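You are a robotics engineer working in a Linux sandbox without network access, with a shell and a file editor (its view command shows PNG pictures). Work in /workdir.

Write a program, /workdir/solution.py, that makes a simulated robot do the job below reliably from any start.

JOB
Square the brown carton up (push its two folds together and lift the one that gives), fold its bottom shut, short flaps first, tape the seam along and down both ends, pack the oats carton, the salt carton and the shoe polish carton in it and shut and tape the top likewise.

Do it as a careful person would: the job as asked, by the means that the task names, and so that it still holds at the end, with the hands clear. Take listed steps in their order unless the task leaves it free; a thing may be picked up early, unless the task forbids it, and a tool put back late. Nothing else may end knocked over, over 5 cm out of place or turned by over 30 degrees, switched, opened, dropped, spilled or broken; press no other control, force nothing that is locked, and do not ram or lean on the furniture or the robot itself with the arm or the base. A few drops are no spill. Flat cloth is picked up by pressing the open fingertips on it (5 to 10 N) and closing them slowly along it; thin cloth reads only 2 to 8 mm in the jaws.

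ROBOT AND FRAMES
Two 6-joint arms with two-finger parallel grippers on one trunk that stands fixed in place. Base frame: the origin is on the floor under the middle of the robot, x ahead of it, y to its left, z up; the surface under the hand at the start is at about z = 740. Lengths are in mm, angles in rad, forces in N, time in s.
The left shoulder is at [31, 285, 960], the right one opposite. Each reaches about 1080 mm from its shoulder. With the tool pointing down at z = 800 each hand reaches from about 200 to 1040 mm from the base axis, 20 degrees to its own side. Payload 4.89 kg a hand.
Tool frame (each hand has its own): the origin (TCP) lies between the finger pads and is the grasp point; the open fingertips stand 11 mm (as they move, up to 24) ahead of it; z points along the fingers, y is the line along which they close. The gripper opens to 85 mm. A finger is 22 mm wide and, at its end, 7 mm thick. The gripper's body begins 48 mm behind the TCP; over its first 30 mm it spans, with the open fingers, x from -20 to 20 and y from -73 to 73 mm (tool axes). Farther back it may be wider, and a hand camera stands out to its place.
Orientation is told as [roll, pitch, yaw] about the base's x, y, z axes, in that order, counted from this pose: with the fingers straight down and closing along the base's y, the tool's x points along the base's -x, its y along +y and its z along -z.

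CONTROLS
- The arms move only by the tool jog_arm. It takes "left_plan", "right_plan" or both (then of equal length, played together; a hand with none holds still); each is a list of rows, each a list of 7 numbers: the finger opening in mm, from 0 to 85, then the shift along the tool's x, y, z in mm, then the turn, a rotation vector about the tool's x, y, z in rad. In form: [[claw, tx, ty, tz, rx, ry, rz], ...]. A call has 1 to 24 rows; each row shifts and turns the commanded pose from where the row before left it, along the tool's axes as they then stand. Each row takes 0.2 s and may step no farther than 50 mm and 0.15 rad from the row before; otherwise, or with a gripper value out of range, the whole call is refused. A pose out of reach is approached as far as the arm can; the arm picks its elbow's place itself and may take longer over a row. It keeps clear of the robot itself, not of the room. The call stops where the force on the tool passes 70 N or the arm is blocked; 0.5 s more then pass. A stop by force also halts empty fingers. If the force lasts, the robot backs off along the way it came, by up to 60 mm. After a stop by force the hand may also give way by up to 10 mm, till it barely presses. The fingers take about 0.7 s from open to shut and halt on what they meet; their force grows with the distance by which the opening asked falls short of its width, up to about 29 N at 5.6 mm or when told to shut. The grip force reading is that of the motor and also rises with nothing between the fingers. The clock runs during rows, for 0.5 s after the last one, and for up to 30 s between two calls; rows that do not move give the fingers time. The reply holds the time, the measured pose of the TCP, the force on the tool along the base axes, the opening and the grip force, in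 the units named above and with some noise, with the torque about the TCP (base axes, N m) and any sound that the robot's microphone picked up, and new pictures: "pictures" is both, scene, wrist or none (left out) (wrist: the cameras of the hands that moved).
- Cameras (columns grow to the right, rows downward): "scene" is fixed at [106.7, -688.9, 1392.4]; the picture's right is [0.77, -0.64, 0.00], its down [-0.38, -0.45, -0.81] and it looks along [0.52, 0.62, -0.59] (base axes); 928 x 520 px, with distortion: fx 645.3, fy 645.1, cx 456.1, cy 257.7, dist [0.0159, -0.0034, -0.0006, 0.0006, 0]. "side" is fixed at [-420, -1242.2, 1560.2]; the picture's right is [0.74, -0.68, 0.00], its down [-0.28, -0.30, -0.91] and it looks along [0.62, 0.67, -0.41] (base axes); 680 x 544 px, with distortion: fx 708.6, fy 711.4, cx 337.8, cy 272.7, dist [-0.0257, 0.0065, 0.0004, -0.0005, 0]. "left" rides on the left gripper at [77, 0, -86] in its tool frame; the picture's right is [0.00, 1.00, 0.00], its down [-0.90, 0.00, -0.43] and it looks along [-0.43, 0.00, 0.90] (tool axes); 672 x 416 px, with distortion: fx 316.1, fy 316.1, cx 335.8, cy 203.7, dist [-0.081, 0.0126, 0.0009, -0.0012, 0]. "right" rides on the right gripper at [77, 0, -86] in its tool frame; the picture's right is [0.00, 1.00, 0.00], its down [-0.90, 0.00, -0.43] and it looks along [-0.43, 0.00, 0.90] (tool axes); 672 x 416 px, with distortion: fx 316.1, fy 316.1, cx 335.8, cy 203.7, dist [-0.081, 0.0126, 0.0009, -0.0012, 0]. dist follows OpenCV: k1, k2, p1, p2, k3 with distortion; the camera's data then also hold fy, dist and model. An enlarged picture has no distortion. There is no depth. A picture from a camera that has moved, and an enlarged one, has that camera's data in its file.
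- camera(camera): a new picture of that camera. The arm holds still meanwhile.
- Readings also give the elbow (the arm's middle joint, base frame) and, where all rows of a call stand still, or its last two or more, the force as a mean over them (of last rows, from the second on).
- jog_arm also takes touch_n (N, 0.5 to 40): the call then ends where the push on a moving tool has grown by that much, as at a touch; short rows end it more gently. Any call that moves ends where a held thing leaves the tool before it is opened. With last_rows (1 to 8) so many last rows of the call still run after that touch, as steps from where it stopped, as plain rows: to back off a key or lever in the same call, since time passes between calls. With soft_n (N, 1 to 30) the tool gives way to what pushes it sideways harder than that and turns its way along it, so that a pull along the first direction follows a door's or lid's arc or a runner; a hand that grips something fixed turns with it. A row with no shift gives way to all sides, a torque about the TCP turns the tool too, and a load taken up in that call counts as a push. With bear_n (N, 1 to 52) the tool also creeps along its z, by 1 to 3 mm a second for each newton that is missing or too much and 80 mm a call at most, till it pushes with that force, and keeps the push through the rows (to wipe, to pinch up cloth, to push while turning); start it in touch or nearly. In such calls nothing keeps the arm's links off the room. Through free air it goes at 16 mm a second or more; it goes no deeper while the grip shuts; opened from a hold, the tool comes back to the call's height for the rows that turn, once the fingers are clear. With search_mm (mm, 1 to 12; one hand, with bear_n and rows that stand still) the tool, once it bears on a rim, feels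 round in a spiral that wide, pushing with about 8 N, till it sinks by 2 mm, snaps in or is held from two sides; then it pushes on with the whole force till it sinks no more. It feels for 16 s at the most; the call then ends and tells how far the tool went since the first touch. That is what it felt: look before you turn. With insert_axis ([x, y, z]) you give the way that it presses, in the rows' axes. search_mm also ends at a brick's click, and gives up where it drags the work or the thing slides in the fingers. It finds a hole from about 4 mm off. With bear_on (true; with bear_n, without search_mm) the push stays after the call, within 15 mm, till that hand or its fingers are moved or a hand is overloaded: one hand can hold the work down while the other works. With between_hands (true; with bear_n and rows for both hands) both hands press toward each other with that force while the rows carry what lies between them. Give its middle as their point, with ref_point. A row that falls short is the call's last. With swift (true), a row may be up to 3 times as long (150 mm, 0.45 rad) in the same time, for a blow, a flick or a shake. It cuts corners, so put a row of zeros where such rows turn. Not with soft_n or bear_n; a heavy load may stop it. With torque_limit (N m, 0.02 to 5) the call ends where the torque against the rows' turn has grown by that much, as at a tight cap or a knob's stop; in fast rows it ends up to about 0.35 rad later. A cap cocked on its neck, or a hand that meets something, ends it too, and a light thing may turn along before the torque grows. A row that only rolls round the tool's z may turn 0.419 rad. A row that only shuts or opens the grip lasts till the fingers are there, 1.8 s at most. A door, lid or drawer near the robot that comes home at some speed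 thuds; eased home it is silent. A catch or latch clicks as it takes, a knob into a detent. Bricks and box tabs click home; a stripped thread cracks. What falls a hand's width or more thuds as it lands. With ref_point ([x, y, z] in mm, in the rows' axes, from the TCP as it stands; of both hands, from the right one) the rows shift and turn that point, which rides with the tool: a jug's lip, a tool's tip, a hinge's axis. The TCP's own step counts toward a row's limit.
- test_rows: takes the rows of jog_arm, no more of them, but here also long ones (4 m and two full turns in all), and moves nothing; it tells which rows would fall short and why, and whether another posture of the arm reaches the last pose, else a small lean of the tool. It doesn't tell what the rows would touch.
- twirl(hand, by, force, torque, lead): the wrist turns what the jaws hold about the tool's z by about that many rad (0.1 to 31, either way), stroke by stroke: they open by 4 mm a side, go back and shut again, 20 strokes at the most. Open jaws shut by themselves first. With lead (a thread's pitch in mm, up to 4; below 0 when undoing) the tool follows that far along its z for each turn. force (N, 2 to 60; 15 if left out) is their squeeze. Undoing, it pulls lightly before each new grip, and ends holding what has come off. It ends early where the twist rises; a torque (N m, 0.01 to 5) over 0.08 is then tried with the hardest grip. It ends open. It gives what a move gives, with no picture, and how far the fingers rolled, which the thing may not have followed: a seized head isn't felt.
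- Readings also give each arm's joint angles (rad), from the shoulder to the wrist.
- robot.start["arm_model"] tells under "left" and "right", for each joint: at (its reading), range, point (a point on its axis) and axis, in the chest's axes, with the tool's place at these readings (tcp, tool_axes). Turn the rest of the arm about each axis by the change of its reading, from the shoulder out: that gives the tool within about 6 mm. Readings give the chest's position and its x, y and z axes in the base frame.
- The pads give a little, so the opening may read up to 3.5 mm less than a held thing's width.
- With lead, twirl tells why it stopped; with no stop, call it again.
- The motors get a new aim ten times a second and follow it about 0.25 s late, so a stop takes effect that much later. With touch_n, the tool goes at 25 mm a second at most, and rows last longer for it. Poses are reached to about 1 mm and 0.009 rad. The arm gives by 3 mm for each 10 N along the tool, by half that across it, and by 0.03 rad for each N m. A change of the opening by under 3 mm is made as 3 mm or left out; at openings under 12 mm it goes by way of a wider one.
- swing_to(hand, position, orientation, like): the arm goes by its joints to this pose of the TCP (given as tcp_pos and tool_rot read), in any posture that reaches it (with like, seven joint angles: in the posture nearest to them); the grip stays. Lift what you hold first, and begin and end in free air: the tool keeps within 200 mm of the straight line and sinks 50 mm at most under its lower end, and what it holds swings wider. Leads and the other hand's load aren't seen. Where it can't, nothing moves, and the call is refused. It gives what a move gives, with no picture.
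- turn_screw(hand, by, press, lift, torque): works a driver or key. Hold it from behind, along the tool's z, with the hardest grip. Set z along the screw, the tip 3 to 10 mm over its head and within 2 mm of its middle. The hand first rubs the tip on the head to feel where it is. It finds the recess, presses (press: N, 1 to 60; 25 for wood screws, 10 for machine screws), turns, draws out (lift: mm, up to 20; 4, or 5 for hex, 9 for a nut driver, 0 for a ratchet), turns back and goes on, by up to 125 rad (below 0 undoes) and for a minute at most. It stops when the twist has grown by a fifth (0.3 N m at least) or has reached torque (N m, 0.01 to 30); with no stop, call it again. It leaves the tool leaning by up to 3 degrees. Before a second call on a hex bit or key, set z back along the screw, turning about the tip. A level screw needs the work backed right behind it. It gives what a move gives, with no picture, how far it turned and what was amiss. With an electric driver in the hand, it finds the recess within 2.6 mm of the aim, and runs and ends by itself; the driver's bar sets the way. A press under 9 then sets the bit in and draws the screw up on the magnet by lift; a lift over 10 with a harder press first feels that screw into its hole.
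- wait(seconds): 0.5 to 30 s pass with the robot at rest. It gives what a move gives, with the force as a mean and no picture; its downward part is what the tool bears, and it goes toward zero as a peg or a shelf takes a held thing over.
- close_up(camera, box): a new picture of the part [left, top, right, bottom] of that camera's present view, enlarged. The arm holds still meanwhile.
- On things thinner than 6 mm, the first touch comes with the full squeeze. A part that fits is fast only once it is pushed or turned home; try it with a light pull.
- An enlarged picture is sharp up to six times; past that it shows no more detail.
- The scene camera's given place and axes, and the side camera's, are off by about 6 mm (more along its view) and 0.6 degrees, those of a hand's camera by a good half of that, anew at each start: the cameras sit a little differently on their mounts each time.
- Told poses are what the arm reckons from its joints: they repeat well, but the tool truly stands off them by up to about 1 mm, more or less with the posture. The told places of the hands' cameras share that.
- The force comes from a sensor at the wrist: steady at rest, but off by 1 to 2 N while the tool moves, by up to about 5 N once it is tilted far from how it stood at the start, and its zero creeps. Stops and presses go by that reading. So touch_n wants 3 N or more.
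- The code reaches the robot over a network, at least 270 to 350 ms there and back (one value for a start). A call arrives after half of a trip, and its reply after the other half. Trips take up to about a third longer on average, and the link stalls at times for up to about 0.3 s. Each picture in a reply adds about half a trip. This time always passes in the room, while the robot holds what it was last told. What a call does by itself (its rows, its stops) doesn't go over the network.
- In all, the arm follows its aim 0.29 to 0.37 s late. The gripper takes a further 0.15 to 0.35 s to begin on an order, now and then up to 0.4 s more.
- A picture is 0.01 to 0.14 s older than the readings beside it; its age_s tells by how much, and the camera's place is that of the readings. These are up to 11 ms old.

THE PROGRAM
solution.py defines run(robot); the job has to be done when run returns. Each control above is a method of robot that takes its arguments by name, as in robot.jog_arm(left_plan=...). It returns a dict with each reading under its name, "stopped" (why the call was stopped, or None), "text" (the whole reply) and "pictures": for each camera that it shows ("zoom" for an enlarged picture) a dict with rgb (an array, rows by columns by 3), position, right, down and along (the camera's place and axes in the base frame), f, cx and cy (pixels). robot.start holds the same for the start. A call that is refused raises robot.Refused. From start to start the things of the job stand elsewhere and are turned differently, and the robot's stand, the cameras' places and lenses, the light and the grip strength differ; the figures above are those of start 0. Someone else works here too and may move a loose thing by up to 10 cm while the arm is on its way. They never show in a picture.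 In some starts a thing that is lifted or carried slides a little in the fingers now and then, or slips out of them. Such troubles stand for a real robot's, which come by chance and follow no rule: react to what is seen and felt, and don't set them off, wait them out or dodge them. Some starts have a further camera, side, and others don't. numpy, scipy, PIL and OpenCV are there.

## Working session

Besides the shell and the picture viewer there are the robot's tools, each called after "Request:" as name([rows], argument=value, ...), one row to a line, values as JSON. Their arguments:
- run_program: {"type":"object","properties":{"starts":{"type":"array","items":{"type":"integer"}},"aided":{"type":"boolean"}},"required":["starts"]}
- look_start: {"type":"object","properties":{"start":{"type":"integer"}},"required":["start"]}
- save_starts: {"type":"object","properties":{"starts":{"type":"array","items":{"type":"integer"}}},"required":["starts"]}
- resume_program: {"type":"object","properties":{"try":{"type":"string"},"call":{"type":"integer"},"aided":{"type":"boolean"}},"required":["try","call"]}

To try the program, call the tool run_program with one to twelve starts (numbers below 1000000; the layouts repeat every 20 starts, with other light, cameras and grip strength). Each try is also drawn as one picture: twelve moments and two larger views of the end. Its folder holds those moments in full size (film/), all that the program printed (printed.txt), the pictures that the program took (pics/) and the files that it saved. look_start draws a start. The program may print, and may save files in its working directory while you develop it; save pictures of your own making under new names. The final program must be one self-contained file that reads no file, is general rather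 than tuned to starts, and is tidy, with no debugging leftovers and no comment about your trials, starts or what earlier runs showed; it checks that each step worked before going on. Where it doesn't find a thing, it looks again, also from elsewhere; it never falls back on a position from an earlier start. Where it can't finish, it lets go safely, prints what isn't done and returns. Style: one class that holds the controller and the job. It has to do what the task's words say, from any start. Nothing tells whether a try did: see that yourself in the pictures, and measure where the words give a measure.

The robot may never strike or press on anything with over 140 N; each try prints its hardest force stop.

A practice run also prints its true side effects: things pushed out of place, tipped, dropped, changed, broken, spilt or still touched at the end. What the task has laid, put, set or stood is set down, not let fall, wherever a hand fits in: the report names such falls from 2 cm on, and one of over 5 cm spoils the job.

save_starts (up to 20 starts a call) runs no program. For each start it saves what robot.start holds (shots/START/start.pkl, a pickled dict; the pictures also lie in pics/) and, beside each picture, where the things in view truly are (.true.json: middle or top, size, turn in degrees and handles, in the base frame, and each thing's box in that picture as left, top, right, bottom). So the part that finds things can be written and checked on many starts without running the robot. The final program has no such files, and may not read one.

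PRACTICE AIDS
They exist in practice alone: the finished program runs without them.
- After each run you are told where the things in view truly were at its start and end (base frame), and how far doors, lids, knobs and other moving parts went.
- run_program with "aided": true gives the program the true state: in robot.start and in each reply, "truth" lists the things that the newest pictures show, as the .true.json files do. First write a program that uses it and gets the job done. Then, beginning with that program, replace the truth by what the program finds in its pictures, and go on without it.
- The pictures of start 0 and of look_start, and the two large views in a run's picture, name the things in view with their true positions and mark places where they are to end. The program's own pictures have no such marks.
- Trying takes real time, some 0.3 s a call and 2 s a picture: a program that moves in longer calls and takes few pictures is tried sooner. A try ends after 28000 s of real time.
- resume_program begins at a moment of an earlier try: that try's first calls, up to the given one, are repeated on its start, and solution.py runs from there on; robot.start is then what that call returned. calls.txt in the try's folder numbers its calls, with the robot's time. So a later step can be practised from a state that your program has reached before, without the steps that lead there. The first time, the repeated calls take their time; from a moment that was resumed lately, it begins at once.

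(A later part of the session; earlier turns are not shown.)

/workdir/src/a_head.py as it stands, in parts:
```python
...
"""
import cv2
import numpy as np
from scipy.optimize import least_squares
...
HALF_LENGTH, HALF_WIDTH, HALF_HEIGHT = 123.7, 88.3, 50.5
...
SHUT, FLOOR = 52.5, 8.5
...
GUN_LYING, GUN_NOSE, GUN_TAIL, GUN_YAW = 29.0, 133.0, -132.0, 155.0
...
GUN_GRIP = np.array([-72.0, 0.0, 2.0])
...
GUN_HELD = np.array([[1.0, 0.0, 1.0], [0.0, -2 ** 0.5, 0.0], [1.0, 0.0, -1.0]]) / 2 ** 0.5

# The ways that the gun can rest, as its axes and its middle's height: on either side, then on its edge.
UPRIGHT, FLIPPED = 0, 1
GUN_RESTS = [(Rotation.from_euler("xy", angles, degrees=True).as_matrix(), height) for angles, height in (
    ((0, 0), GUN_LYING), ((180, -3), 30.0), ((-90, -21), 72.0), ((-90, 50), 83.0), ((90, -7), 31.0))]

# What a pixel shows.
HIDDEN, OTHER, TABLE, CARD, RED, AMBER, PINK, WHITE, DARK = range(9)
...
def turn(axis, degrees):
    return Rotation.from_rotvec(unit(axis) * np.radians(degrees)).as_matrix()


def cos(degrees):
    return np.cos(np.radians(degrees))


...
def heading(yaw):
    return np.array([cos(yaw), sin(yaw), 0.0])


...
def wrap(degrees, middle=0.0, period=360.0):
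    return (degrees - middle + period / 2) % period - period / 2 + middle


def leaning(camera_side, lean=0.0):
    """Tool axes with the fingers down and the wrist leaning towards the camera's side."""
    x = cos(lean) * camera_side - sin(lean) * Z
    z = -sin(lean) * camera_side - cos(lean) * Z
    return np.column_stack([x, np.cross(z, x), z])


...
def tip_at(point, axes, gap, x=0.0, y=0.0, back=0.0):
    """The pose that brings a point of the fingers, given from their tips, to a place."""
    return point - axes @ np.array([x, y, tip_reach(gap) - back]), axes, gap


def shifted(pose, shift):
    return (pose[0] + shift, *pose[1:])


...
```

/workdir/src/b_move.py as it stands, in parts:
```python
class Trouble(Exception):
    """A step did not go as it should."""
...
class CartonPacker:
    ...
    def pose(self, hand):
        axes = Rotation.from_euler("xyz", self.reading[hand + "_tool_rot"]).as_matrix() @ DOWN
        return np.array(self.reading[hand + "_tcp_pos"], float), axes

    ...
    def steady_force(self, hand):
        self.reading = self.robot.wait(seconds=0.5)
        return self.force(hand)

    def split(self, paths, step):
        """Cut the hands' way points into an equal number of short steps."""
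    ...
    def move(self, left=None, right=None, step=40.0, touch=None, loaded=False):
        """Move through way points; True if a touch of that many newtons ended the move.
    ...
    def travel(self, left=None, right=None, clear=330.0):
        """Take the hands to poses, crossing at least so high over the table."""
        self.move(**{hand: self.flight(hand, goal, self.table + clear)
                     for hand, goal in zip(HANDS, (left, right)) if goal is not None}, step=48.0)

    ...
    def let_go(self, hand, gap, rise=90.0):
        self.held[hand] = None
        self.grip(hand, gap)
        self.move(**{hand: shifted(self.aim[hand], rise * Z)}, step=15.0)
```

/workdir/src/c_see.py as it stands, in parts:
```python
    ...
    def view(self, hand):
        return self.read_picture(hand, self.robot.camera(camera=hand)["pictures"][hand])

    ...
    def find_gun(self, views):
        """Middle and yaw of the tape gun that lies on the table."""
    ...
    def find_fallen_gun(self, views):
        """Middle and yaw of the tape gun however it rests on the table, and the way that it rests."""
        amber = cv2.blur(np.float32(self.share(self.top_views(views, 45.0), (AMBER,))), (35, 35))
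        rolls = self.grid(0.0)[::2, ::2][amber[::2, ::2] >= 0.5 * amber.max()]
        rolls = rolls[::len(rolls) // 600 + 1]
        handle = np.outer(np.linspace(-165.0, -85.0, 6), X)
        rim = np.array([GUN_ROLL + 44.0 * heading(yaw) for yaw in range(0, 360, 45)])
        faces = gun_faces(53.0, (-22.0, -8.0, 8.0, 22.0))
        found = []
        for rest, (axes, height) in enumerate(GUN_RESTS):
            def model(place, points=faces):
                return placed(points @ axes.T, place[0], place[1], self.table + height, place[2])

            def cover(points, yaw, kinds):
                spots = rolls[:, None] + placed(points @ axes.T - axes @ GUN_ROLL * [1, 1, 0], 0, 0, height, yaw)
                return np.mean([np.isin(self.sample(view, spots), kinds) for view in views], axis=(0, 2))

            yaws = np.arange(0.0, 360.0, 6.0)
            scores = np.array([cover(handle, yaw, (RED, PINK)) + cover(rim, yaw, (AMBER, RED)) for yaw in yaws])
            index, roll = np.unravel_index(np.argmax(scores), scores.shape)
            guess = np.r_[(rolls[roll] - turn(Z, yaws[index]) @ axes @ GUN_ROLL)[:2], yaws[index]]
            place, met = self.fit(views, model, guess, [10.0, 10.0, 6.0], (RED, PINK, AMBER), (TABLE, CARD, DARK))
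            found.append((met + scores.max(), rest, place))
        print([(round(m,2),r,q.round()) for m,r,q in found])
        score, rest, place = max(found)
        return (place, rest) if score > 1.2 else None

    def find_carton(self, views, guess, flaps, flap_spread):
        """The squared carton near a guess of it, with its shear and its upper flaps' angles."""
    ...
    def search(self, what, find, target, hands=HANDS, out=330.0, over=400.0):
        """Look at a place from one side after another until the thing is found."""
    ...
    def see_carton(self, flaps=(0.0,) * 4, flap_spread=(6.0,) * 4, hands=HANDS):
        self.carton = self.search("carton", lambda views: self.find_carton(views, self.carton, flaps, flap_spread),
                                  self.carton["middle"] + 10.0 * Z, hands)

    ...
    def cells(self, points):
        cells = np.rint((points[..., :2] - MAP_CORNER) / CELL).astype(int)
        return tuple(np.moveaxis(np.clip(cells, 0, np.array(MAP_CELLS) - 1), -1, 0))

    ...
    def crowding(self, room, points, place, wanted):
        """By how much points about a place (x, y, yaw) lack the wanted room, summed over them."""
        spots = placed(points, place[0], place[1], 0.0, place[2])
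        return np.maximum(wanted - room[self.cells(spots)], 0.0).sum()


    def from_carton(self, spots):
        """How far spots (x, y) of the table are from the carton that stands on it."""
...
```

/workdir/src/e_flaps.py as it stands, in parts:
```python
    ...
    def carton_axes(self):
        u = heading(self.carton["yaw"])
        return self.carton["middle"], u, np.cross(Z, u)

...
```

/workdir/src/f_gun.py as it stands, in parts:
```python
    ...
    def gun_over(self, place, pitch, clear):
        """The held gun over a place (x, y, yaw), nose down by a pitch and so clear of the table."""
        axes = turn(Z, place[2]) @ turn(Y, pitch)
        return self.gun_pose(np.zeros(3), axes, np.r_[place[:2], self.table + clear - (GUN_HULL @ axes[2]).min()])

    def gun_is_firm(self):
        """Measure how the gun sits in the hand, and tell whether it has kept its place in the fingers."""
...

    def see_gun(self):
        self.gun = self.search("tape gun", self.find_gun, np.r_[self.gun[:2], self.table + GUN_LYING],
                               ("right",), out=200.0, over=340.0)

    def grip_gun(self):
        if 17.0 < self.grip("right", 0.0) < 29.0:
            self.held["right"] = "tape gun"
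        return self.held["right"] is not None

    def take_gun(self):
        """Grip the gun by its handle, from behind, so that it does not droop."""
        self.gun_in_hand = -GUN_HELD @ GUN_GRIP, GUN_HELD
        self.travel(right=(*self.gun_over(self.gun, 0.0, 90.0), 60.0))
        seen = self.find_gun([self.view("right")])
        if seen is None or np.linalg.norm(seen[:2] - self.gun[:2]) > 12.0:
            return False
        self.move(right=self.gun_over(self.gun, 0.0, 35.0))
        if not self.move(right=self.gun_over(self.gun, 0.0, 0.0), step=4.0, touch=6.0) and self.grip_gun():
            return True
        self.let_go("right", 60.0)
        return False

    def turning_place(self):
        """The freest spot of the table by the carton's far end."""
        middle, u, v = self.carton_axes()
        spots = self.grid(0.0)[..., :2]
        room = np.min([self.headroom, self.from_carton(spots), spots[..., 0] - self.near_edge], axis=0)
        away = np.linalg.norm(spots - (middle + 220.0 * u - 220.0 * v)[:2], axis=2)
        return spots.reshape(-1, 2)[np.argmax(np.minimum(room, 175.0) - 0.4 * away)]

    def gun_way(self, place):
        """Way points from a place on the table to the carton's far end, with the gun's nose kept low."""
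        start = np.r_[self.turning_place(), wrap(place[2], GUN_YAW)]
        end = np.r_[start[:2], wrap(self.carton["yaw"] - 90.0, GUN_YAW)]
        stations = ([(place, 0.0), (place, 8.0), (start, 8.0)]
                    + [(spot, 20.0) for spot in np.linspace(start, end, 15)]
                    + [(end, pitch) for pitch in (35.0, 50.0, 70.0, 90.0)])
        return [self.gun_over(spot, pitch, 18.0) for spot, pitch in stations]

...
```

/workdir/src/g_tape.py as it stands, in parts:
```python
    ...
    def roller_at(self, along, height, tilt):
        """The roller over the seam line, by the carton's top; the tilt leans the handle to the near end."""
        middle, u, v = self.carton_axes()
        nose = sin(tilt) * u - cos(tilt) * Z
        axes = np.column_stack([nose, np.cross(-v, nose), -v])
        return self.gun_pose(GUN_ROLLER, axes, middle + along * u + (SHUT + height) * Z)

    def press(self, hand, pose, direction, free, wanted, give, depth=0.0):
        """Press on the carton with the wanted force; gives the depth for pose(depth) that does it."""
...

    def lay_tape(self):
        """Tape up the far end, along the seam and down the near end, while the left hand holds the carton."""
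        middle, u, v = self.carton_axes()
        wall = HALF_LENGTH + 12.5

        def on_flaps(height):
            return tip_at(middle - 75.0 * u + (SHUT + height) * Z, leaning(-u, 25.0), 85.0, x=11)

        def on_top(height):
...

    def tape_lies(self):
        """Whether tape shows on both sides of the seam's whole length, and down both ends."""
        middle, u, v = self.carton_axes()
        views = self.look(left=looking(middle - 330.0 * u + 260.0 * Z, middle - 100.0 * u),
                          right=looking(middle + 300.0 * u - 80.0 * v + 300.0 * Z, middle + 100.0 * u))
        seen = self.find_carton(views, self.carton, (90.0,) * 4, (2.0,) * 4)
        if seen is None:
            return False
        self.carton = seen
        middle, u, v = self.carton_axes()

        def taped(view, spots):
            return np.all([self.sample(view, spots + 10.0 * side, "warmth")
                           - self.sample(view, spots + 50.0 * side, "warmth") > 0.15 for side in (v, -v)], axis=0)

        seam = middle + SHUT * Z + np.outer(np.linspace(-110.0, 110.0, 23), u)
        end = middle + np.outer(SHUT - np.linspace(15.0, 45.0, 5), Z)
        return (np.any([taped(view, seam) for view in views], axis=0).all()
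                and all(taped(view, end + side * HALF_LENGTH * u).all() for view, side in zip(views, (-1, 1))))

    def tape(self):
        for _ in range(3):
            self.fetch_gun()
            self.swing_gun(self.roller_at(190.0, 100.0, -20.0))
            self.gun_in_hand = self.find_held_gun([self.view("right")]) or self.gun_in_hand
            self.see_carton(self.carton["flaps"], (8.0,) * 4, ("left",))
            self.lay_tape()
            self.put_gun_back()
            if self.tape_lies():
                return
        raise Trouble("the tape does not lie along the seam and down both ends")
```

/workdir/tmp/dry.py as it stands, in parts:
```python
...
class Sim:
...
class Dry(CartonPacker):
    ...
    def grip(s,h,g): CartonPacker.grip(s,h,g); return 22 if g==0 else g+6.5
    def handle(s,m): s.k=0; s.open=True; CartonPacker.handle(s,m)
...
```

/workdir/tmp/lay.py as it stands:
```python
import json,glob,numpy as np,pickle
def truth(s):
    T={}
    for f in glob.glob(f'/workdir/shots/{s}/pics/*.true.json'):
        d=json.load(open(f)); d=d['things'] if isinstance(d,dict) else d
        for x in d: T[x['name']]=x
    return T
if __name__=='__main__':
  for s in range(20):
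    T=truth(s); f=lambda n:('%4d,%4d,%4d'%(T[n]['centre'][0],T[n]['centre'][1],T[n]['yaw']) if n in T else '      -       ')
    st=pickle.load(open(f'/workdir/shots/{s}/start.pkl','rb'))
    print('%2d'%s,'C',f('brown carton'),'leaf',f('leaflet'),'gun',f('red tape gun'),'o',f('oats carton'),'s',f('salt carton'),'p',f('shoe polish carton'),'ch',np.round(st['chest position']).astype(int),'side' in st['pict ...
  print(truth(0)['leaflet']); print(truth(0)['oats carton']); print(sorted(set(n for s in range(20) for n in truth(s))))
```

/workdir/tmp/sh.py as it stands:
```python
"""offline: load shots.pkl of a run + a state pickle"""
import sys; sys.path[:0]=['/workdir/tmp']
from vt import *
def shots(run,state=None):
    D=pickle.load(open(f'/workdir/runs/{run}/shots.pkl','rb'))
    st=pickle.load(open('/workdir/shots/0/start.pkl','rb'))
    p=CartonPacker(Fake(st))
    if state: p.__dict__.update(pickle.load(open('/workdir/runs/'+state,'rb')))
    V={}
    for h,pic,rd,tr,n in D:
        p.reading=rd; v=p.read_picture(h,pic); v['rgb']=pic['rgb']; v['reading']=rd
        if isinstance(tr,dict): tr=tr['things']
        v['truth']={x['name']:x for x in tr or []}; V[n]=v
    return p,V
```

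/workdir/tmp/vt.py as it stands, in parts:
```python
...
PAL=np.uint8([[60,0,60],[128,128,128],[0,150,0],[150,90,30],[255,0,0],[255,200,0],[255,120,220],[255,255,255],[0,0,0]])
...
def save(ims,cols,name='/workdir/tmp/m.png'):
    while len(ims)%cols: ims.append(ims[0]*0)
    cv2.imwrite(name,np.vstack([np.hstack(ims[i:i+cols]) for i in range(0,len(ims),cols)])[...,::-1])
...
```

```bash
cd /workdir && python - <<'E'
s=open('src/c_see.py').read()
s=s.replace('''        print([(round(m,2),r,q.round()) for m,r,q in found])
''','')
s=s.replace('''        return np.maximum(wanted - room[self.cells(spots)], 0.0).sum()


''','''        return np.maximum(wanted - room[self.cells(spots)], 0.0).sum()

''')
open('src/c_see.py','w').write(s+'\n')

s=open('src/f_gun.py').read()
a=s.index('    def see_gun(self):'); b=s.index('    def turning_place')
s=s[:a]+'''    def see_gun(self):
        """Find the gun, and tell how it rests."""
        def find(views):
            place = self.find_gun(views)
            if place is not None:
                return place, UPRIGHT
            return self.find_fallen_gun(views) if len(views) > 1 else None

        self.gun, rest = self.search("tape gun", find, np.r_[self.gun[:2], self.table + GUN_LYING],
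                                     ("right",), out=200.0, over=340.0)
        return rest

    def grip_gun(self):
        """Come down on the gun where it was seen and shut the fingers on its handle."""
        if not self.move(right=self.gun_over(self.gun, 0.0, 0.0), step=4.0, touch=6.0):
            if 17.0 < self.grip("right", 0.0) < 29.0:
                self.held["right"] = "tape gun"
        return self.held["right"] is not None

    def take_gun(self):
        """Grip the gun by its handle, from behind, so that it does not droop."""
        for _ in range(4):
            if self.see_gun() != UPRIGHT:
                self.recover_gun()
            self.gun_home, self.gun_in_hand = self.gun, (-GUN_HELD @ GUN_GRIP, GUN_HELD)
            self.travel(right=(*self.gun_over(self.gun, 0.0, 90.0), 60.0))
            seen = self.find_gun([self.view("right")])
            if seen is not None and np.linalg.norm(seen[:2] - self.gun[:2]) < 12.0:
                self.move(right=self.gun_over(self.gun, 0.0, 35.0))
                if self.grip_gun():
                    return
            self.let_go("right", 60.0)
        raise Trouble("the tape gun could not be taken")

'''+s[b:]
a=s.index('    def gun_way')
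s=s[:a]+'''    def gun_way(self):
        """Way points from the gun's place to the carton's far end, with the gun's nose kept low."""
        start = np.r_[self.turning_place(), wrap(self.gun_home[2], GUN_YAW)]
        end = np.r_[start[:2], wrap(self.carton["yaw"] - 90.0, GUN_YAW)]
        stations = ([(self.gun_home, 0.0), (self.gun_home, 8.0), (start, 8.0)]
                    + [(spot, 20.0) for spot in np.linspace(start, end, 15)]
                    + [(end, pitch) for pitch in (35.0, 50.0, 70.0, 90.0)])
        return [self.gun_over(spot, pitch, 18.0) for spot, pitch in stations]

    def put_gun_back(self):
        self.move(right=self.gun_way()[::-1], step=30.0)
        self.move(right=self.gun_over(self.gun_home, 0.0, -6.0), step=1.5, touch=4.0)
        self.let_go("right", 60.0)

    def draw_gun(self, rest):
        """Draw a fallen gun by its handle's end: roll up, to its place; else to the free spot, to be righted."""
        axes, height = GUN_RESTS[rest]
        tail = GUN_TAIL * axes[:, 0] + (height - GUN_LYING) * Z
        back = 180.0 * (rest == FLIPPED)
        tool = leaning(heading(back))
        self.gun_in_hand = -tool.T @ [tail[0], 0.0, max(tail[2], 0.0)], tool.T
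        self.travel(right=(*self.gun_over(self.gun, 0.0, 60.0), 55.0))
        if not self.grip_gun():
            return
        start, end = (np.r_[self.turning_place(), wrap(yaw, GUN_YAW + back)]
                      for yaw in (self.gun[2], self.gun_home[2] + back))
        way = [self.gun, *np.linspace(start, end, 15), self.gun_home if rest == UPRIGHT else end]
        self.move(right=[self.gun_over(spot, 12.0, 2.0) for spot in way] + [self.gun_over(way[-1], 0.0, 2.0)],
                  step=25.0, loaded=True)
        if rest == FLIPPED:
            def vaulting(pitch, lean, clear):
                place = end - min(0.8 * pitch, GUN_NOSE * (1.0 + cos(pitch))) * heading(end[2])
                return self.gun_over(place, pitch, clear)[0], self.gun_over(place, lean, clear)[1]

            self.move(right=[vaulting(pitch, pitch, 8.0) for pitch in range(10, 111, 20)]
                      + [vaulting(pitch, min(110.0, 225.0 - pitch), 1.0) for pitch in range(110, 181, 10)],
                      step=25.0, loaded=True)
        elif rest != UPRIGHT:
            position, tool = self.aim["right"]
            plate = -turn(Z, end[2]) @ axes[:, 2]
            edge = np.r_[position[:2], self.table + 2.0] + GUN_LYING * plate
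            tipping = [turn(np.cross(Z, plate), angle) for angle in (20, 40, 55)]
            self.move(right=[(edge + tip @ (position - edge), tip @ tool) for tip in tipping], step=20.0, loaded=True)

    def recover_gun(self):
        """Find the gun that fell from the hand, and bring it back to its place."""
        for _ in range(8):
            position, tool = self.pose("right")
            self.gun = position + tool @ self.gun_in_hand[0]
            self.let_go("right", 60.0)
            rest = self.see_gun()
            if rest == UPRIGHT and np.all(abs(wrap(self.gun - self.gun_home, 0.0, [1e4, 1e4, 360.0])) < [25, 25, 12]):
                return
            with suppress(Slipped):
                self.draw_gun(rest)
        raise Trouble("the tape gun fell and could not be laid back")

'''
s=s.replace("            if self.see_gun() != UPRIGHT:\n                self.recover_gun()\n","            if self.see_gun() != UPRIGHT:\n                continue\n")
s=s.replace('''            if rest == UPRIGHT and np.all(abs(wrap(self.gun - self.gun_home, 0.0, [1e4, 1e4, 360.0])) < [25, 25, 12]):
''','''            off = self.gun - self.gun_home
            if rest == UPRIGHT and np.hypot(*off[:2]) < 30.0 and abs(wrap(off[2])) < 12.0:
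''')
open('src/f_gun.py','w').write(s)

s=open('src/a_head.py').read()
s=s.replace('import cv2\n','from contextlib import suppress\n\nimport cv2\n')
open('src/a_head.py','w').write(s)

s=open('src/g_tape.py').read()
a=s.index('    def lay_tape'); b=s.index('    def tape_lies'); c=s.index('    def tape(self)')
s=s[:a]+'''    def on_flaps(self, height):
        """The left hand's open fingers over both long flaps."""
        middle, u, _ = self.carton_axes()
        return tip_at(middle - 75.0 * u + (SHUT + height) * Z, leaning(-u, 25.0), 85.0, x=11)

    def hold_flaps(self):
        self.see_carton(self.carton["flaps"], (8.0,) * 4, ("left",))
        self.travel(left=self.on_flaps(70.0))
        free = self.steady_force("left")
        self.move(left=self.on_flaps(0.0), step=5.0, loaded=True)
        self.press("left", lambda depth: self.on_flaps(-depth), -Z, free, 18.0, 0.6, 10.0)

    def leave_flaps(self):
        above = shifted(self.aim["left"], 80.0 * Z)
        self.move(left=[above, shifted(above, 150.0 * Y + 40.0 * Z)], step=20.0)

    def lay_tape(self):
        """Tape up the far end, along the seam and down the near end, while the left hand holds the carton."""
        middle, u, v = self.carton_axes()
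        wall = HALF_LENGTH + 12.5

        def on_top(height):
            return tip_at(middle - 20.0 * u + 70.0 * v + (SHUT + height) * Z,
                          leaning(turn(Z, 30.0) @ v, 25.0), 0.0, x=11)

        def roll(*stations):
            self.move(right=[self.roller_at(*station) for station in stations], step=5.0, loaded=True)
            if self.reading["right_finger_gap"] > 26.0:
                raise Trouble("the roller has caught on the carton")

        self.move(right=self.roller_at(wall + 12.0, -52.0, -35.0), step=20.0)
        free = self.steady_force("right")
        far = wall - self.press("right", lambda depth: self.roller_at(wall - depth, -52.0, -35.0), -u, free, 6.5, 1.1)
        roll((far, -12, -35), (far + 10, -10, -35), (far + 10, 6, -30), (far + 2, 19, -20), (104, 19, -20))
        free = self.steady_force("right")
        top = 12.5 - self.press("right", lambda depth: self.roller_at(104.0, 12.5 - depth, -20.0), -Z, free, 9.0, 0.55)
        roll((40, top, -20))
        self.carton["flaps"] = (90.0,) * 4
        self.move(left=[self.on_flaps(30.0), shifted(on_top(40.0), -50.0 * u + 20.0 * v), on_top(12.0)], step=25.0)
        self.press("left", lambda depth: on_top(-depth), -Z, self.steady_force("left"), 18.0, 0.3, 4.0)
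        roll((-102, top, -20))
        roll((-106, top + 9, -20), (-130, top + 9, 10), (-142, top - 2, 45), (-144, -12, 65))
        free = self.steady_force("right")
        near = self.press("right", lambda depth: self.roller_at(depth - wall, -12.0, 65.0), u, free, 6.5, 0.8) - wall
        roll((near, -52, 65))
        self.heard = ""
        for tilt in (45, 38, 33, 28, 23):
            if "snap" not in self.heard:
                roll((near - 2, -52, tilt))
        self.move(right=self.roller_at(near - 50.0, -45.0, 35.0), step=8.0)
        self.gun_is_firm()
        self.move(right=[self.roller_at(*station) for station in (
            (near - 50.0, 45.0, 20.0), (-100.0, 45.0, -20.0), (wall + 50.0, 45.0, -20.0))], step=30.0)

'''+s[b:c]+'''    def tape(self):
        for _ in range(6):
            self.hold_flaps()
            self.take_gun()
            try:
                self.move(right=self.gun_way() + [self.roller_at(HALF_LENGTH + 45.0, -52.0, -35.0)], step=30.0)
                if self.gun_is_firm():
                    self.lay_tape()
                self.put_gun_back()
                self.leave_flaps()
            except Slipped:
                self.leave_flaps()
                self.recover_gun()
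            if self.tape_lies():
                return
        raise Trouble("the tape does not lie along the seam and down both ends")

'''
s=s.replace('''        seen = self.find_carton(views, self.carton, (90.0,) * 4, (2.0,) * 4)
''','''        seen = self.find_carton(views, self.carton, self.carton["flaps"], (3.0,) * 4)
''')
open('src/g_tape.py','w').write(s)
E
cat tmp/dry.py
```

```text
import sys,glob,inspect; sys.path[:0]=['/workdir','/workdir/tmp']
import kin, numpy as np
exec(''.join(open(f).read() for f in sorted(glob.glob('/workdir/src/*.py'))))
RG={h:np.degrees(kin.M[h]['range']) for h in HANDS}
class Sim:
    def __init__(s):
        s.q={h:np.array(kin.M[h]['at']) for h in HANDS}; s.c={h:kin.fk(h,s.q[h])[:2] for h in HANDS}; s.g={h:85 for h in HANDS}; s.start=dict(s.rd(),arm_model=kin.M,**{'chest position':[0,0,960]}); s.bad={}
    def rd(s):
        o={'stopped':None}
        for h in HANDS: o.update({h+'_tcp_pos':s.c[h][0],h+'_tool_rot':Rotation.from_matrix(s.c[h][1]@DOWN).as_euler('xyz'),h+'_ft_force':np.zeros(3),h+'_finger_gap':s.g[h]})
        return o
    def note(s,k,v):
        st=[x for x in inspect.stack(0)[2:9] if x.function not in('move','flanking','travel','jog_arm','look','search','<module>','<dictcomp>','trial')]
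        k=(st[0].function if st else "",k); s.bad[k]=min(s.bad.get(k,999),v)
    def wait(s,**k): return s.rd()
    def jog_arm(s,left_plan=None,right_plan=None,**k):
        P={h:p for h,p in zip(HANDS,(left_plan,right_plan)) if p}; n=len(next(iter(P.values()))); acc=0
        for i in range(n):
            for h,p in P.items():
                r=np.array(p[i]); assert np.linalg.norm(r[1:4])<=50 and np.linalg.norm(r[4:])<=.15
                c,R=s.c[h]; s.c[h]=(c+R@r[1:4],R@Rotation.from_rotvec(r[4:]).as_matrix()); s.g[h]=r[0]; acc+=np.linalg.norm(r[1:4])+200*np.linalg.norm(r[4:])
            if acc<45 and i<n-1: continue
            acc=0
            for h in P:
                q0=s.q[h]; q,e=kin.ik(h,*s.c[h],q0,12); D=np.degrees(q)
                if e>5e-3: s.note(h[0]+' reach',-e*300); continue
                s.q[h]=q
                for j in(0,1,3,4,5,6):
                    m=min(D[j]-RG[h][j,0],RG[h][j,1]-D[j])
                    if m<(12 if j==3 else 6): s.note(h[0]+' q%d'%(j+1),m)
                m=abs(wrap(D[5],0,180))
                if m<12: s.note(h[0]+' sing',m)
            C={h:kin.caps(h,s.q[h],h=='right' and s.p.held['right']) for h in HANDS}; g=kin.gap(C['left'],C['right'])
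            if g[0]<12: s.note('arms %s/%s'%g[1:],g[0])
            for h in P:
                for nme in('fore','w12','w2','w3','elbow'):
                    a,b,r=C[h][nme]
                    for t in np.linspace(0,1,5):
                        x=a+(b-a)*t
                        if x[2]-r<790 and x[0]>340: s.note(h[0]+' low '+nme,x[2]-r-740)
                        if s.p.foot and x[0]<s.p.foot+60 and -480<x[1]<20+r:
                            zz=np.clip(x[2],740,1005); d=np.hypot(max(s.p.foot+(zz-740)*.42-x[0],0)*.92,x[2]-zz)-r
                            if d<15: s.note(h[0]+' leaf '+nme,d)
                        k=s.p.carton
                        if k and k['stance']!='lying':
                            l=turn(Z,-k['yaw'])@(x-k['middle']); d=np.linalg.norm(np.maximum(abs(l)-[124,88,137 if s.p.open else 55],0))-r
                            if d<10: s.note(h[0]+' box '+nme,d)
        return s.rd()
class Dry(CartonPacker):
    carton=None; open=True; foot=None
    def view(s,h): return None
    def find_carton(s,v,g,f,sp): return dict(g,flaps=np.array(f))
    def find_gun(s,v): return s.gun
    def find_held_gun(s,v): return None
    def find_good(s,v,n,near=None): return s.goods[n]
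    def feel_down(s,h,d): s.move(**{h:shifted(s.aim[h],-10*Z)}); return 10.
    def press(s,h,pose,d,f,w,g): s.open=False; s.move(**{h:pose(5)}); return 5.
    def work_place(s): return s.wp
    def crowding(s,*a): return 0
    def force(s,h): s.k=getattr(s,'k',0)+1; return heading(s.carton['yaw'])*(20 if h=='right' and s.k%4==3 else 0)
    def grip(s,h,g): CartonPacker.grip(s,h,g); return 22 if g==0 else g+6.5
    def handle(s,m): s.k=0; s.open=True; CartonPacker.handle(s,m)
def trial(wp,gun,foot,steps):
    r=Sim(); p=r.p=Dry(r); p.wp=np.array(wp,float); p.gun=np.array(gun,float); p.foot=foot; p.headroom=None
    p.goods={'oats':np.array([870,50,110.]),'salt':np.array([420,170,-10.]),'shoe polish':np.array([640,300,-70.])}
    p.carton={'stance':'lying','middle':np.array([wp[0]+30,wp[1]-70,828.]),'yaw':-90.,'shear':76}; p.see_carton()
    for st in steps: getattr(p,st)()
    print(wp,'; '.join('%s %s %.0f'%(*k,v) for k,v in r.bad.items()),flush=True)
if __name__=='__main__':
    S=sys.argv[1].split(',') if len(sys.argv)>1 else ['stand_bottom_up','fold_flaps','tape','stand_upright','pack','fold_flaps','tape']
    for wp,gun,foot in(((530,-200),(540,-620,28),740),((610,-180),(580,-700,10),830),((630,-265),(690,-720,22),890),((630,-130),(670,-500,30),900)): trial(wp,gun,foot,S)
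```

```bash
cd /workdir/tmp && cat > t2.py <<'E'
from dry import *
class D2(Dry):
    def turning_place(s): return s.carton['middle'][:2]+[20,-300]
    def gun_is_firm(s): return True
    def tape_lies(s): return True
    def press(s,h,pose,d,f,w,g,depth=0): s.open=False; s.move(**{h:pose(5)}); return 5.
for wp,gun,foot in(((530,-200),(640,-570,28),740),((610,-180),(690,-680,-5),830),((630,-265),(790,-680,22),890)):
  for z in (876.5,792.5):
    r=Sim(); p=r.p=D2(r); p.gun=p.gun_home=np.array(gun,float); p.foot=foot; p.open=False
    p.carton={'stance':'bottom up','middle':np.r_[wp,z],'yaw':-45.,'shear':90,'flaps':(80,80,45,45)}
    p.tape()
    print(wp,z,'; '.join('%s %s %.0f'%(*k,v) for k,v in r.bad.items()),flush=True)
    if z<800: continue
    for rest in range(5):
      for yaw in (-120,-30,60,150):
        r.bad={}; p.gun=np.r_[p.turning_place(),yaw]; p.see_gun(); p.draw_gun(rest); p.let_go('right',60); p.see_gun()
        if r.bad: print('  ',rest,yaw,'; '.join('%s %s %.0f'%(*k,v) for k,v in r.bad.items()),flush=True)
E
time python t2.py 2>&1 | cut -c1-250 | head -50
```

```text
(530, -200) 876.5 roll arms cam/roll 8; roll arms grip/roll -0; lay_tape arms grip/roll 11; lay_tape arms cam/roll 5
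   0 -30 draw_gun r q7 1; grip_gun r q7 2; grip r q7 2
   1 -120 draw_gun r q7 -264; draw_gun r q5 -257; draw_gun r sing 6; draw_gun r q4 10; grip r q4 10; grip r q5 -257; grip r q7 -264; let_go r q4 10; let_go r q5 -243; let_go r q7 -264; see_gun r q5 -206; see_gun r q7 -264
   1 -30 see_gun r q5 -566; see_gun r q7 -624; draw_gun r q5 -617; draw_gun r q7 -624; grip_gun r q5 -244; grip_gun r q7 -192; grip r q5 -617; grip r q7 -624; draw_gun r sing 6; draw_gun r q4 10; grip r q4 10; let_go r q4 10; let_go r q5 -603; let_go
   1 60 see_gun r q5 -926; see_gun r q7 -984; draw_gun r q5 -977; draw_gun r q7 -984; grip_gun r q5 -598; grip_gun r q7 -444; grip r q5 -977; grip r q7 -984; draw_gun r sing 6; draw_gun r q4 10; grip r q4 10; let_go r q4 10; let_go r q5 -963; let_go 
   1 150 see_gun r q5 -1286; see_gun r q7 -1344; draw_gun r q5 -1337; draw_gun r q7 -1344; grip_gun r q5 -946; grip_gun r q7 -729; grip r q5 -1337; grip r q7 -1344; draw_gun r sing 6; draw_gun r q4 10; grip r q4 10; let_go r q4 10; let_go r q5 -1323;
   2 -120 see_gun r q5 -1271; see_gun r q7 -1363; draw_gun r q5 -1322; draw_gun r q7 -1385; grip_gun r q5 -1312; grip_gun r q7 -1194; grip r q5 -1312; grip r q7 -1363; let_go r q5 -1243; let_go r q7 -1363
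   2 -30 see_gun r q5 -1271; see_gun r q7 -1363; draw_gun r q5 -1322; draw_gun r q7 -1385; grip_gun r q5 -1324; grip_gun r q7 -1092; grip r q5 -1324; grip r q7 -1363; let_go r q5 -1243; let_go r q7 -1363
   2 60 see_gun r q5 -1271; see_gun r q7 -1363; draw_gun r q5 -1322; draw_gun r q7 -1385; grip_gun r q5 -1318; grip_gun r q7 -1345; grip r q5 -1318; grip r q7 -1363; let_go r q5 -1243; let_go r q7 -1363
   2 150 see_gun r q5 -1271; see_gun r q7 -1363; draw_gun r q5 -1322; draw_gun r q7 -1385; grip_gun r q5 -1306; grip_gun r q7 -1269; grip r q5 -1306; grip r q7 -1363; let_go r q5 -1243; let_go r q7 -1363
   3 -120 see_gun r q5 -1271; see_gun r q7 -1363; draw_gun r q5 -1300; draw_gun r q7 -1393; grip_gun r q5 -1289; grip_gun r q7 -1190; grip r q5 -1289; grip r q7 -1363; let_go r q5 -1221; let_go r q7 -1363
   3 -30 see_gun r q5 -1271; see_gun r q7 -1363; draw_gun r q5 -1300; draw_gun r q7 -1393; grip_gun r q5 -1291; grip_gun r q7 -1091; grip r q5 -1291; grip r q7 -1363; let_go r q5 -1223; let_go r q7 -1363
   3 60 see_gun r q5 -1271; see_gun r q7 -1363; draw_gun r q5 -1290; draw_gun r q7 -1389; grip_gun r q5 -1291; grip_gun r q7 -1350; grip r q5 -1291; grip r q7 -1363; let_go r q5 -1221; let_go r q7 -1363
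   3 150 see_gun r q5 -1271; see_gun r q7 -1363; draw_gun r q5 -1299; draw_gun r q7 -1389; grip_gun r q5 -1288; grip_gun r q7 -1269; grip r q5 -1288; grip r q7 -1363; let_go r q5 -1221; let_go r q7 -1363
   4 -120 see_gun r q5 -1370; see_gun r q7 -1386; draw_gun r q5 -1420; draw_gun r q7 -1386; grip_gun r q5 -1311; grip_gun r q7 -1195; grip r q5 -1420; grip r q7 -1386; draw_gun r q4 9; grip r q4 12; let_go r q4 7; let_go r q5 -1407; let_go r q7 -1386
   4 -30 see_gun r q5 -1370; see_gun r q7 -1386; draw_gun r q5 -1420; draw_gun r q7 -1386; grip_gun r q5 -1324; grip_gun r q7 -1092; grip r q5 -1420; grip r q7 -1386; draw_gun r q4 9; grip r q4 12; let_go r q4 7; let_go r q5 -1411; let_go r q7 -1386;
   4 60 see_gun r q5 -1370; see_gun r q7 -1386; draw_gun r q5 -1420; draw_gun r q7 -1386; grip_gun r q5 -1318; grip_gun r q7 -1344; grip r q5 -1420; grip r q7 -1386; draw_gun r q4 9; grip r q4 12; let_go r q4 7; let_go r q5 -1407; let_go r q7 -1386; 
   4 150 see_gun r q5 -1370; see_gun r q7 -1386; draw_gun r q5 -1420; draw_gun r q7 -1386; grip_gun r q5 -1306; grip_gun r q7 -1269; grip r q5 -1420; grip r q7 -1386; draw_gun r q4 9; grip r q4 12; let_go r q4 7; let_go r q5 -1407; let_go r q7 -1386;
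(530, -200) 792.5 roll arms cam/roll 8; roll arms grip/roll -0; lay_tape arms grip/roll 11; lay_tape arms cam/roll 5
(610, -180) 876.5 roll arms cam/roll 8; roll arms grip/roll -1; lay_tape arms grip/roll 11; lay_tape arms cam/roll 5
   1 -120 draw_gun r q7 -12; draw_gun r q5 -12; draw_gun r low w2 18; draw_gun r low fore 40; draw_gun r low w12 37; draw_gun r q4 7; grip r q4 9; let_go r q4 6; see_gun r q4 9
   1 -30 draw_gun r q7 -12; draw_gun r q5 -12; draw_gun r low w2 18; draw_gun r low fore 40; draw_gun r low w12 37; draw_gun r q4 7; grip r q4 9; let_go r q4 6; see_gun r q4 9
   1 60 draw_gun r q7 -12; draw_gun r q5 -12; draw_gun r low w2 18; draw_gun r low fore 40; draw_gun r low w12 37; draw_gun r q4 7; grip r q4 9; let_go r q4 6; see_gun r q4 9
   1 150 draw_gun r q7 -12; grip_gun r q7 3; grip r q7 3; draw_gun r q5 -12; draw_gun r low w2 18; draw_gun r low fore 40; draw_gun r low w12 37; draw_gun r q4 7; grip r q4 9; let_go r q4 6; see_gun r q4 9
   3 -30 draw_gun r q7 6
   4 -120 draw_gun r q7 -24; draw_gun r box w2 -33; draw_gun r box w3 -38; grip r q7 -24; grip r box w2 -33; grip r box w3 -38; let_go r q7 -24; let_go r box w2 -10; let_go r box w3 -4; see_gun r q7 -103
   4 -30 see_gun r q7 -463; draw_gun r q7 -384; grip_gun r q7 -19; grip r q7 -384; draw_gun r box w2 -33; draw_gun r box w3 -38; grip r box w2 -33; grip r box w3 -38; let_go r q7 -384; let_go r box w2 -10; let_go r box w3 -4
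   4 60 see_gun r q7 -823; draw_gun r q7 -744; grip_gun r q7 -631; grip r q7 -744; draw_gun r box w2 -33; draw_gun r box w3 -38; grip r box w2 -33; grip r box w3 -38; let_go r q7 -744; let_go r box w2 4; let_go r box w3 8
   4 150 see_gun r q7 -1183; draw_gun r q7 -1104; grip_gun r q7 -913; grip r q7 -1104; draw_gun r box w2 -33; draw_gun r box w3 -38; grip r box w2 -33; grip r box w3 -38; let_go r q7 -1104; let_go r box w2 -10; let_go r box w3 -4
(610, -180) 792.5 roll arms cam/roll 8; roll arms grip/roll -1; lay_tape arms grip/roll 11; lay_tape arms cam/roll 5
(630, -265) 876.5 roll arms cam/roll 8; roll arms grip/roll -0; lay_tape arms grip/roll 11; lay_tape arms cam/roll 5
   0 -30 draw_gun r q7 -1; grip_gun r q7 -1; grip r q7 -1
   1 -120 draw_gun r q7 -42; draw_gun r q5 -15; draw_gun r low w2 41; draw_gun r sing 9
   1 -30 draw_gun r q7 -42; draw_gun r q5 -15; draw_gun r low w2 41; draw_gun r sing 9
   1 60 draw_gun r q7 -42; draw_gun r q5 -15; draw_gun r low w2 41; draw_gun r sing 9
   1 150 draw_gun r q7 -42; grip_gun r q7 -2; grip r q7 -2; draw_gun r q5 -15; draw_gun r low w2 41; draw_gun r sing 9
   2 -30 draw_gun r q7 -1; grip_gun r q7 -1; grip r q7 -1
   3 -30 draw_gun r q7 -1; grip_gun r q7 -1; grip r q7 -1
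   4 -30 draw_gun r q7 -1; grip_gun r q7 -1; grip r q7 -1
(630, -265) 792.5 roll arms cam/roll 8; roll arms grip/roll -0; lay_tape arms grip/roll 11; lay_tape arms cam/roll 5
real	0m25.152s
user	0m25.168s
sys	0m0.136s
```

```bash
cd /workdir/tmp && cat > t2.py <<'E'
from dry import *
class D2(Dry):
    def turning_place(s): return s.carton['middle'][:2]+[20,-300]
    def vault(self,yaw,side,back):
        tool=leaning(heading(side),back*(1 if side else -1))
        self.gun_in_hand = -tool.T @ [GUN_TAIL, 0.0, 0], tool.T
        end=np.r_[self.turning_place(),yaw]
        self.travel(right=(*self.gun_over(end, 0.0, 60.0), 55.0)); self.move(right=self.gun_over(end,0,0))
        def vaulting(pitch, lean, clear):
            place = end - min(0.8 * pitch, GUN_NOSE * (1.0 + cos(pitch))) * heading(end[2])
            return self.gun_over(place, pitch, clear)[0], self.gun_over(place, lean, clear)[1]
        self.move(right=[vaulting(pitch, pitch, 8.0) for pitch in range(10, 111, 20)]+ [vaulting(pitch, min(110.0, 225.0+back - pitch), 1.0) for pitch in range(110, 181, 10)],step=25.0, loaded=True)
        self.let_go('right',60); self.see_gun()
for back in (0,35):
 for side in (0,180):
  for yaw in (-45,0,45,135,170,225,270):
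    B={}
    for wp,foot in(((530,-200),740),((610,-180),830),((630,-265),890),((600,-100),890)):
      r=Sim(); p=r.p=D2(r); p.foot=foot; p.open=False
      p.carton={'stance':'bottom up','middle':np.r_[wp,876.5],'yaw':-45.,'shear':90,'flaps':(80,80,45,45)}
      p.gun=np.r_[p.turning_place(),0]; p.see_gun(); p.vault(yaw,side,back)
      for k,v in r.bad.items(): B[k[1]]=min(B.get(k[1],999),v)
    print(back,side,yaw,'; '.join('%s %.0f'%(k[2:],v) for k,v in B.items())[:150],flush=True)
E
time python t2.py 2>&1 | cut -c1-250 | head -50
```

```text
0 0 -45 q7 -13; reach -64; q4 -109; q2 3; low fore 39; low elbow 22
0 0 0 q7 -10; reach -102; q4 -109; leaf w3 -28; leaf w2 -1
0 0 45 q7 -28; leaf w2 -6; leaf w3 -6
0 0 135 q5 -15; low w2 19; low fore 40; low w12 37; q4 11
0 0 170 q5 -48; low w2 17; low w12 36; q4 -9; low fore 39
0 0 225 sing 1; q5 -252; low w2 50; q7 -111
0 0 270 box w3 -21; q7 -31
0 180 -45 reach -64; q4 -109; q2 3; low fore 39; low elbow 22
0 180 0 leaf w2 -1; leaf w3 -28; reach -102; q4 -109
0 180 45 leaf w2 -6; leaf w3 -6
0 180 135 q7 -25; q5 -15; low w2 19; low fore 41; low w12 38; q4 11
0 180 170 q7 -14; q5 -48; low w2 17; low w12 36; q4 -9; low fore 39
0 180 225 q7 -269; sing 1; q5 -252; low w2 50
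0 180 270 box w3 -21
35 0 -45 q7 -2; q4 -1; reach -51
35 0 0 q4 -2; q7 -3; reach -81; leaf w12 10; leaf w2 -9; leaf w3 -17
35 0 45 leaf w2 -5; leaf w3 -6
35 0 135 q4 11
35 0 170 q4 -9; q5 -44
35 0 225 
35 0 270 box w3 -40; box w12 -13; box w2 -13
35 180 -45 q4 1; reach -51
35 180 0 q4 -2; reach -81; leaf w12 10; leaf w2 -9; leaf w3 -31
35 180 45 leaf w2 -5; leaf w3 -6
35 180 135 q7 3; q4 11
35 180 170 q7 -4; q4 -9; q5 -44
35 180 225 
35 180 270 box w3 -40; box w12 -13; box w2 -13
real	0m28.107s
user	0m28.039s
sys	0m0.141s
```

```bash
cd /workdir && python - <<'E'
s=open('src/a_head.py').read()
a=s.index('# The ways that the gun'); b=s.index('# What a pixel')
s=s[:a]+'''# The ways that the gun can rest, on either side and then on its edges: its axes, its middle's height
# and the yaw at which the arm can right it.
UPRIGHT, FLIPPED = 0, 1
GUN_RESTS = [(Rotation.from_euler("xy", (roll, pitch), degrees=True).as_matrix(), height, yaw)
             for roll, pitch, height, yaw in ((0, 0, GUN_LYING, 20.0), (180, -3, 30.0, 135.0), (-90, -21, 72.0, 20.0),
                                              (-90, 50, 83.0, 20.0), (90, -7, 31.0, 200.0))]

'''+s[b:]
open('src/a_head.py','w').write(s)
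s=open('src/c_see.py').read()
s=s.replace('for rest, (axes, height) in enumerate(GUN_RESTS):','for rest, (axes, height, _) in enumerate(GUN_RESTS):')
open('src/c_see.py','w').write(s)
s=open('src/f_gun.py').read()
a=s.index('    def draw_gun'); b=s.index('    def recover_gun')
s=s[:a]+'''    def draw_gun(self, rest):
        """Draw a fallen gun by its tail: an upright one to its place, any other to the free spot to right it."""
        axes, height, yaw = GUN_RESTS[rest]
        tail = GUN_TAIL * axes[:, 0] + (height - GUN_LYING) * Z
        back = 180.0 * (yaw > 180.0)
        tool = leaning(heading(back))
        self.gun_in_hand = -tool.T @ [tail[0], 0.0, max(tail[2], 0.0)], tool.T
        self.travel(right=(*self.gun_over(self.gun, 0.0, 60.0), 55.0))
        if not self.grip_gun():
            return
        start, end = (np.r_[self.turning_place(), wrap(yaw, GUN_YAW + back)] for yaw in (self.gun[2], yaw))
        way = [self.gun, *np.linspace(start, end, 15), self.gun_home if rest == UPRIGHT else end]
        self.gun = way[-1]
        self.move(right=[self.gun_over(spot, 12.0, 2.0) for spot in way] + [self.gun_over(self.gun, 0.0, 2.0)],
                  step=25.0, loaded=True)
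        if rest == FLIPPED:
            self.vault_gun()
        elif rest != UPRIGHT:
            self.tip_gun(-turn(Z, yaw) @ axes[:, 2])

    def vault_gun(self):
        """Turn the gun over its nose; the table then swings it through between the fingers."""
        def vaulting(pitch, clear):
            place = self.gun - min(0.8 * pitch, GUN_NOSE * (1.0 + cos(pitch))) * heading(self.gun[2])
            return self.gun_over(place, pitch, clear)[0], self.gun_over(place, min(pitch, 110, 250 - pitch), clear)[1]

        self.let_go("right", 45.0, 0.0)
        tool = leaning(X, -35.0)
        self.gun_in_hand = -GUN_TAIL * tool[0], tool.T
        if self.grip_gun():
            self.move(right=[vaulting(pitch, 8.0) for pitch in range(10, 111, 20)]
                      + [vaulting(pitch, 1.0) for pitch in range(110, 181, 10)], step=25.0, loaded=True)

    def tip_gun(self, towards):
        """Tip the gun from its edge so far that it settles on its side."""
        position, tool = self.aim["right"]
        edge = np.r_[position[:2], self.table + 2.0] + GUN_LYING * towards
        tips = [turn(np.cross(Z, towards), angle) for angle in (20, 40, 55)]
        self.move(right=[(edge + tip @ (position - edge), tip @ tool) for tip in tips], step=20.0, loaded=True)

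'''+s[b:]
open('src/f_gun.py','w').write(s)
E
cd tmp; cat > t2.py <<'E'
from dry import *
class D2(Dry):
    def turning_place(s): return s.carton['middle'][:2]+[20,-300]
for wp,gun,foot in(((530,-200),(640,-570,28),740),((610,-180),(690,-680,-5),830),((630,-265),(790,-680,22),890)):
    for rest in range(5):
      for yaw in (-120,60,150):
        r=Sim(); p=r.p=D2(r); p.gun=p.gun_home=np.array(gun,float); p.foot=foot; p.open=False
        p.carton={'stance':'bottom up','middle':np.r_[wp,876.],'yaw':-45.,'shear':90,'flaps':(80,80,45,45)}
        p.gun=np.r_[p.turning_place(),yaw]; p.see_gun(); p.draw_gun(rest); p.let_go('right',60); p.see_gun()
        if r.bad: print('  ',rest,yaw,'; '.join('%s %s %.0f'%(*k,v) for k,v in r.bad.items()),flush=True)
E
time python t2.py 2>&1 | cut -c1-200 | head -50
```

```text
   1 -120 vault_gun r q4 12
   1 60 vault_gun r q4 12
   1 150 vault_gun r q4 12
   4 150 draw_gun r q7 -1; grip_gun r q7 -1; grip r q7 -1
   4 150 draw_gun r q7 3; grip_gun r q7 3; grip r q7 3
   4 150 draw_gun r q7 -2; grip_gun r q7 -2; grip r q7 -2
real	0m12.534s
user	0m12.694s
sys	0m0.040s
```

```bash
cd /workdir/tmp; cat vt.py | head -30; grep -n "pack_good" ../runs/042_start111/moves.txt | grep cam; grep -n "STOP" ../runs/042_start1{05,09,11,13}/moves.txt | grep -i "left the\|held" | cut -c1-260
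```

```text
import sys,pickle,time,glob; sys.path[:0]=['/workdir','/workdir/tmp']
import numpy as np, cv2
exec(''.join(open(f).read() for f in sorted(glob.glob('/workdir/src/*.py'))))
from lay import truth
np.set_printoptions(precision=1,suppress=True,linewidth=200)
PAL=np.uint8([[60,0,60],[128,128,128],[0,150,0],[150,90,30],[255,0,0],[255,200,0],[255,120,220],[255,255,255],[0,0,0]])
class Fake:
    def __init__(s,st): s.start=st
def load(f):
    D=pickle.load(open(f,'rb')); p=CartonPacker(Fake(pickle.load(open('/workdir/shots/0/start.pkl','rb')))); V=[]
    for h,pic,rd,tr in D: p.reading=rd; v=p.read_picture(h,pic); v['rgb']=pic['rgb']; v['truth']=tr; V.append(v)
    return p,V
def draw(p,v,faces,base='kinds'):
    im=(PAL[v['kinds']] if base=='kinds' else v['rgb']).copy()
    for F in faces:
        for f in F: cv2.polylines(im,[np.int32(p.project(v,f)*8)],True,(0,255,255),1,cv2.LINE_AA,3)
    return im
def save(ims,cols,name='/workdir/tmp/m.png'):
    while len(ims)%cols: ims.append(ims[0]*0)
    cv2.imwrite(name,np.vstack([np.hstack(ims[i:i+cols]) for i in range(0,len(ims),cols)])[...,::-1])
def report(p,V,T):
    o=''
    t=T['brown carton']; f=p.find_flat(V); o+='flat %s '%(f if f is None else f-np.r_[np.array(t['centre'][:2])+85*heading(t['yaw'])[:2],t['yaw']])
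    for n in GOODS:
        t=T[n+' carton']; g=p.find_good(V,n); o+='%s %s '%(n[:4],g if g is None else np.r_[g[:2]-t['centre'][:2],wrap(g[2]-t['yaw'],0,180)])
    g=p.find_gun(V); t=T.get('red tape gun'); o+='gun %s'%(g-np.r_[t['handles'][0][:2],t['yaw']] if t and g is not None else g)
    return o
if __name__=='__main__':
  for s in (1,3,4,6):
    p,V=load(f'/workdir/runs/026_start{s}/survey.pkl'); T=truth(s); t0=time.time()
179:172 cam view<pack_good c[ 601. -158.  792.] y-45.0 t90 bb=90 bw=90 fb=90 lb=90 lw=90 rb=90 rw=90 
190:183 cam view<pack_good c[ 601. -158.  792.] y-45.0 t90 bb=90 bw=90 fb=90 lb=90 lw=90 rb=90 rw=90 
203:195 cam view<pack_good c[ 601. -158.  792.] y-45.0 t90 bb=90 bw=90 fb=90 lb=90 lw=90 rb=90 rw=90 
214:206 cam view<pack_good c[ 601. -158.  792.] y-45.0 t90 bb=90 bw=90 fb=90 lb=90 lw=90 rb=90 rw=90 
240:230 cam view<pack_good c[ 601. -158.  792.] y-45.0 t90 bb=90 bw=90 fb=90 lb=90 lw=90 rb=90 rw=90 
248:238 cam view<pack_good c[ 601. -158.  792.] y-45.0 t90 bb=90 bw=90 fb=90 lb=90 lw=90 rb=90 rw=90 
../runs/042_start105/moves.txt:77:73 jog swing_gun<tape | r[ 664 -532  975] F[ 0.5  2.4 -0.2] g0/17 STOP row 6 (right hand): the held thing left the too c[ 599.5 -180.   876. ] y-45.0 t90 bb=38 bw=90 fb=42 lb=87 lw=90 rb=86 rw=90  heard=thud @red [ 733 -632  7
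../runs/042_start109/moves.txt:109:104 jog lay_tape<tape | l[ 556 -126  976] F[0.8 0.9 0.5] g0/31 STOP row 3 (left hand): the held thing left the tool c[ 598.5 -180.   876. ] y-45.0 t90 bb=90 bw=90 fb=90 lb=90 lw=90 rb=90 rw=90  heard=rip
../runs/042_start109/moves.txt:158:153 jog swing_gun<tape | r[ 676 -501 1059] F[ 1.8  1.7 -0.9] g0/31 STOP row 9 (right hand): the held thing left the too c[ 606.5 -184.5  876. ] y-43.0 t90 bb=90 bw=90 fb=90 lb=90 lw=90 rb=90 rw=90  heard=thud @red [ 730 -578 
../runs/042_start111/moves.txt:226:217 jog travel<pack_good | l[592 247 985] F[ 0.7  0.5 -0.3] g48/0 STOP row 9 (left hand): the held thing left the tool c[ 601.  -158.5  792. ] y-45.0 t90 bw=90 lw=90  heard=thud @shoe[ 575  279  755 -162    0]
../runs/042_start113/moves.txt:116:111 jog lay_tape<tape | l[ 612 -121  977] F[-0.2 -0.2  1. ] g0/28 STOP row 4 (left hand): the held thing left the tool c[ 650. -180.  876.] y-46.0 t90 bb=90 bw=90 fb=90 lb=90 lw=90 rb=90 rw=90 
../runs/042_start113/moves.txt:146:141 jog swing_gun<put_gun_back | r[ 675 -643  990] F[ 2.7  0.1 -1.1] g0/28 STOP row 17 (right hand): the held thing left the to c[ 651.5 -179.5  876. ] y-46.0 t90 bb=90 bw=90 fb=90 lb=90 lw=90 rb=90 rw=90  heard=thud @red [ 7
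```

```bash
cd /workdir/tmp; cat > t3.py <<'E'
from sh import *
ims=[]
for run in ('042_start111','042_start108','042_start114'):
    p,V=shots(run); import re
    ks=[int(l.split()[0]) for l in open(f'../runs/{run}/moves.txt') if ' cam view<pack_good' in l]
    for k in ks[1::2]:
        ims.append(cv2.resize(V[k]['rgb'],None,fx=.55,fy=.55,interpolation=cv2.INTER_AREA))
    if run.endswith('111'):
      for k in ks[1::2]: ims.append(cv2.resize(PAL[V[k]['kinds']],None,fx=.55,fy=.55,interpolation=cv2.INTER_AREA))
save(ims,3)
E
python t3.py
```

```text
(no output)
```

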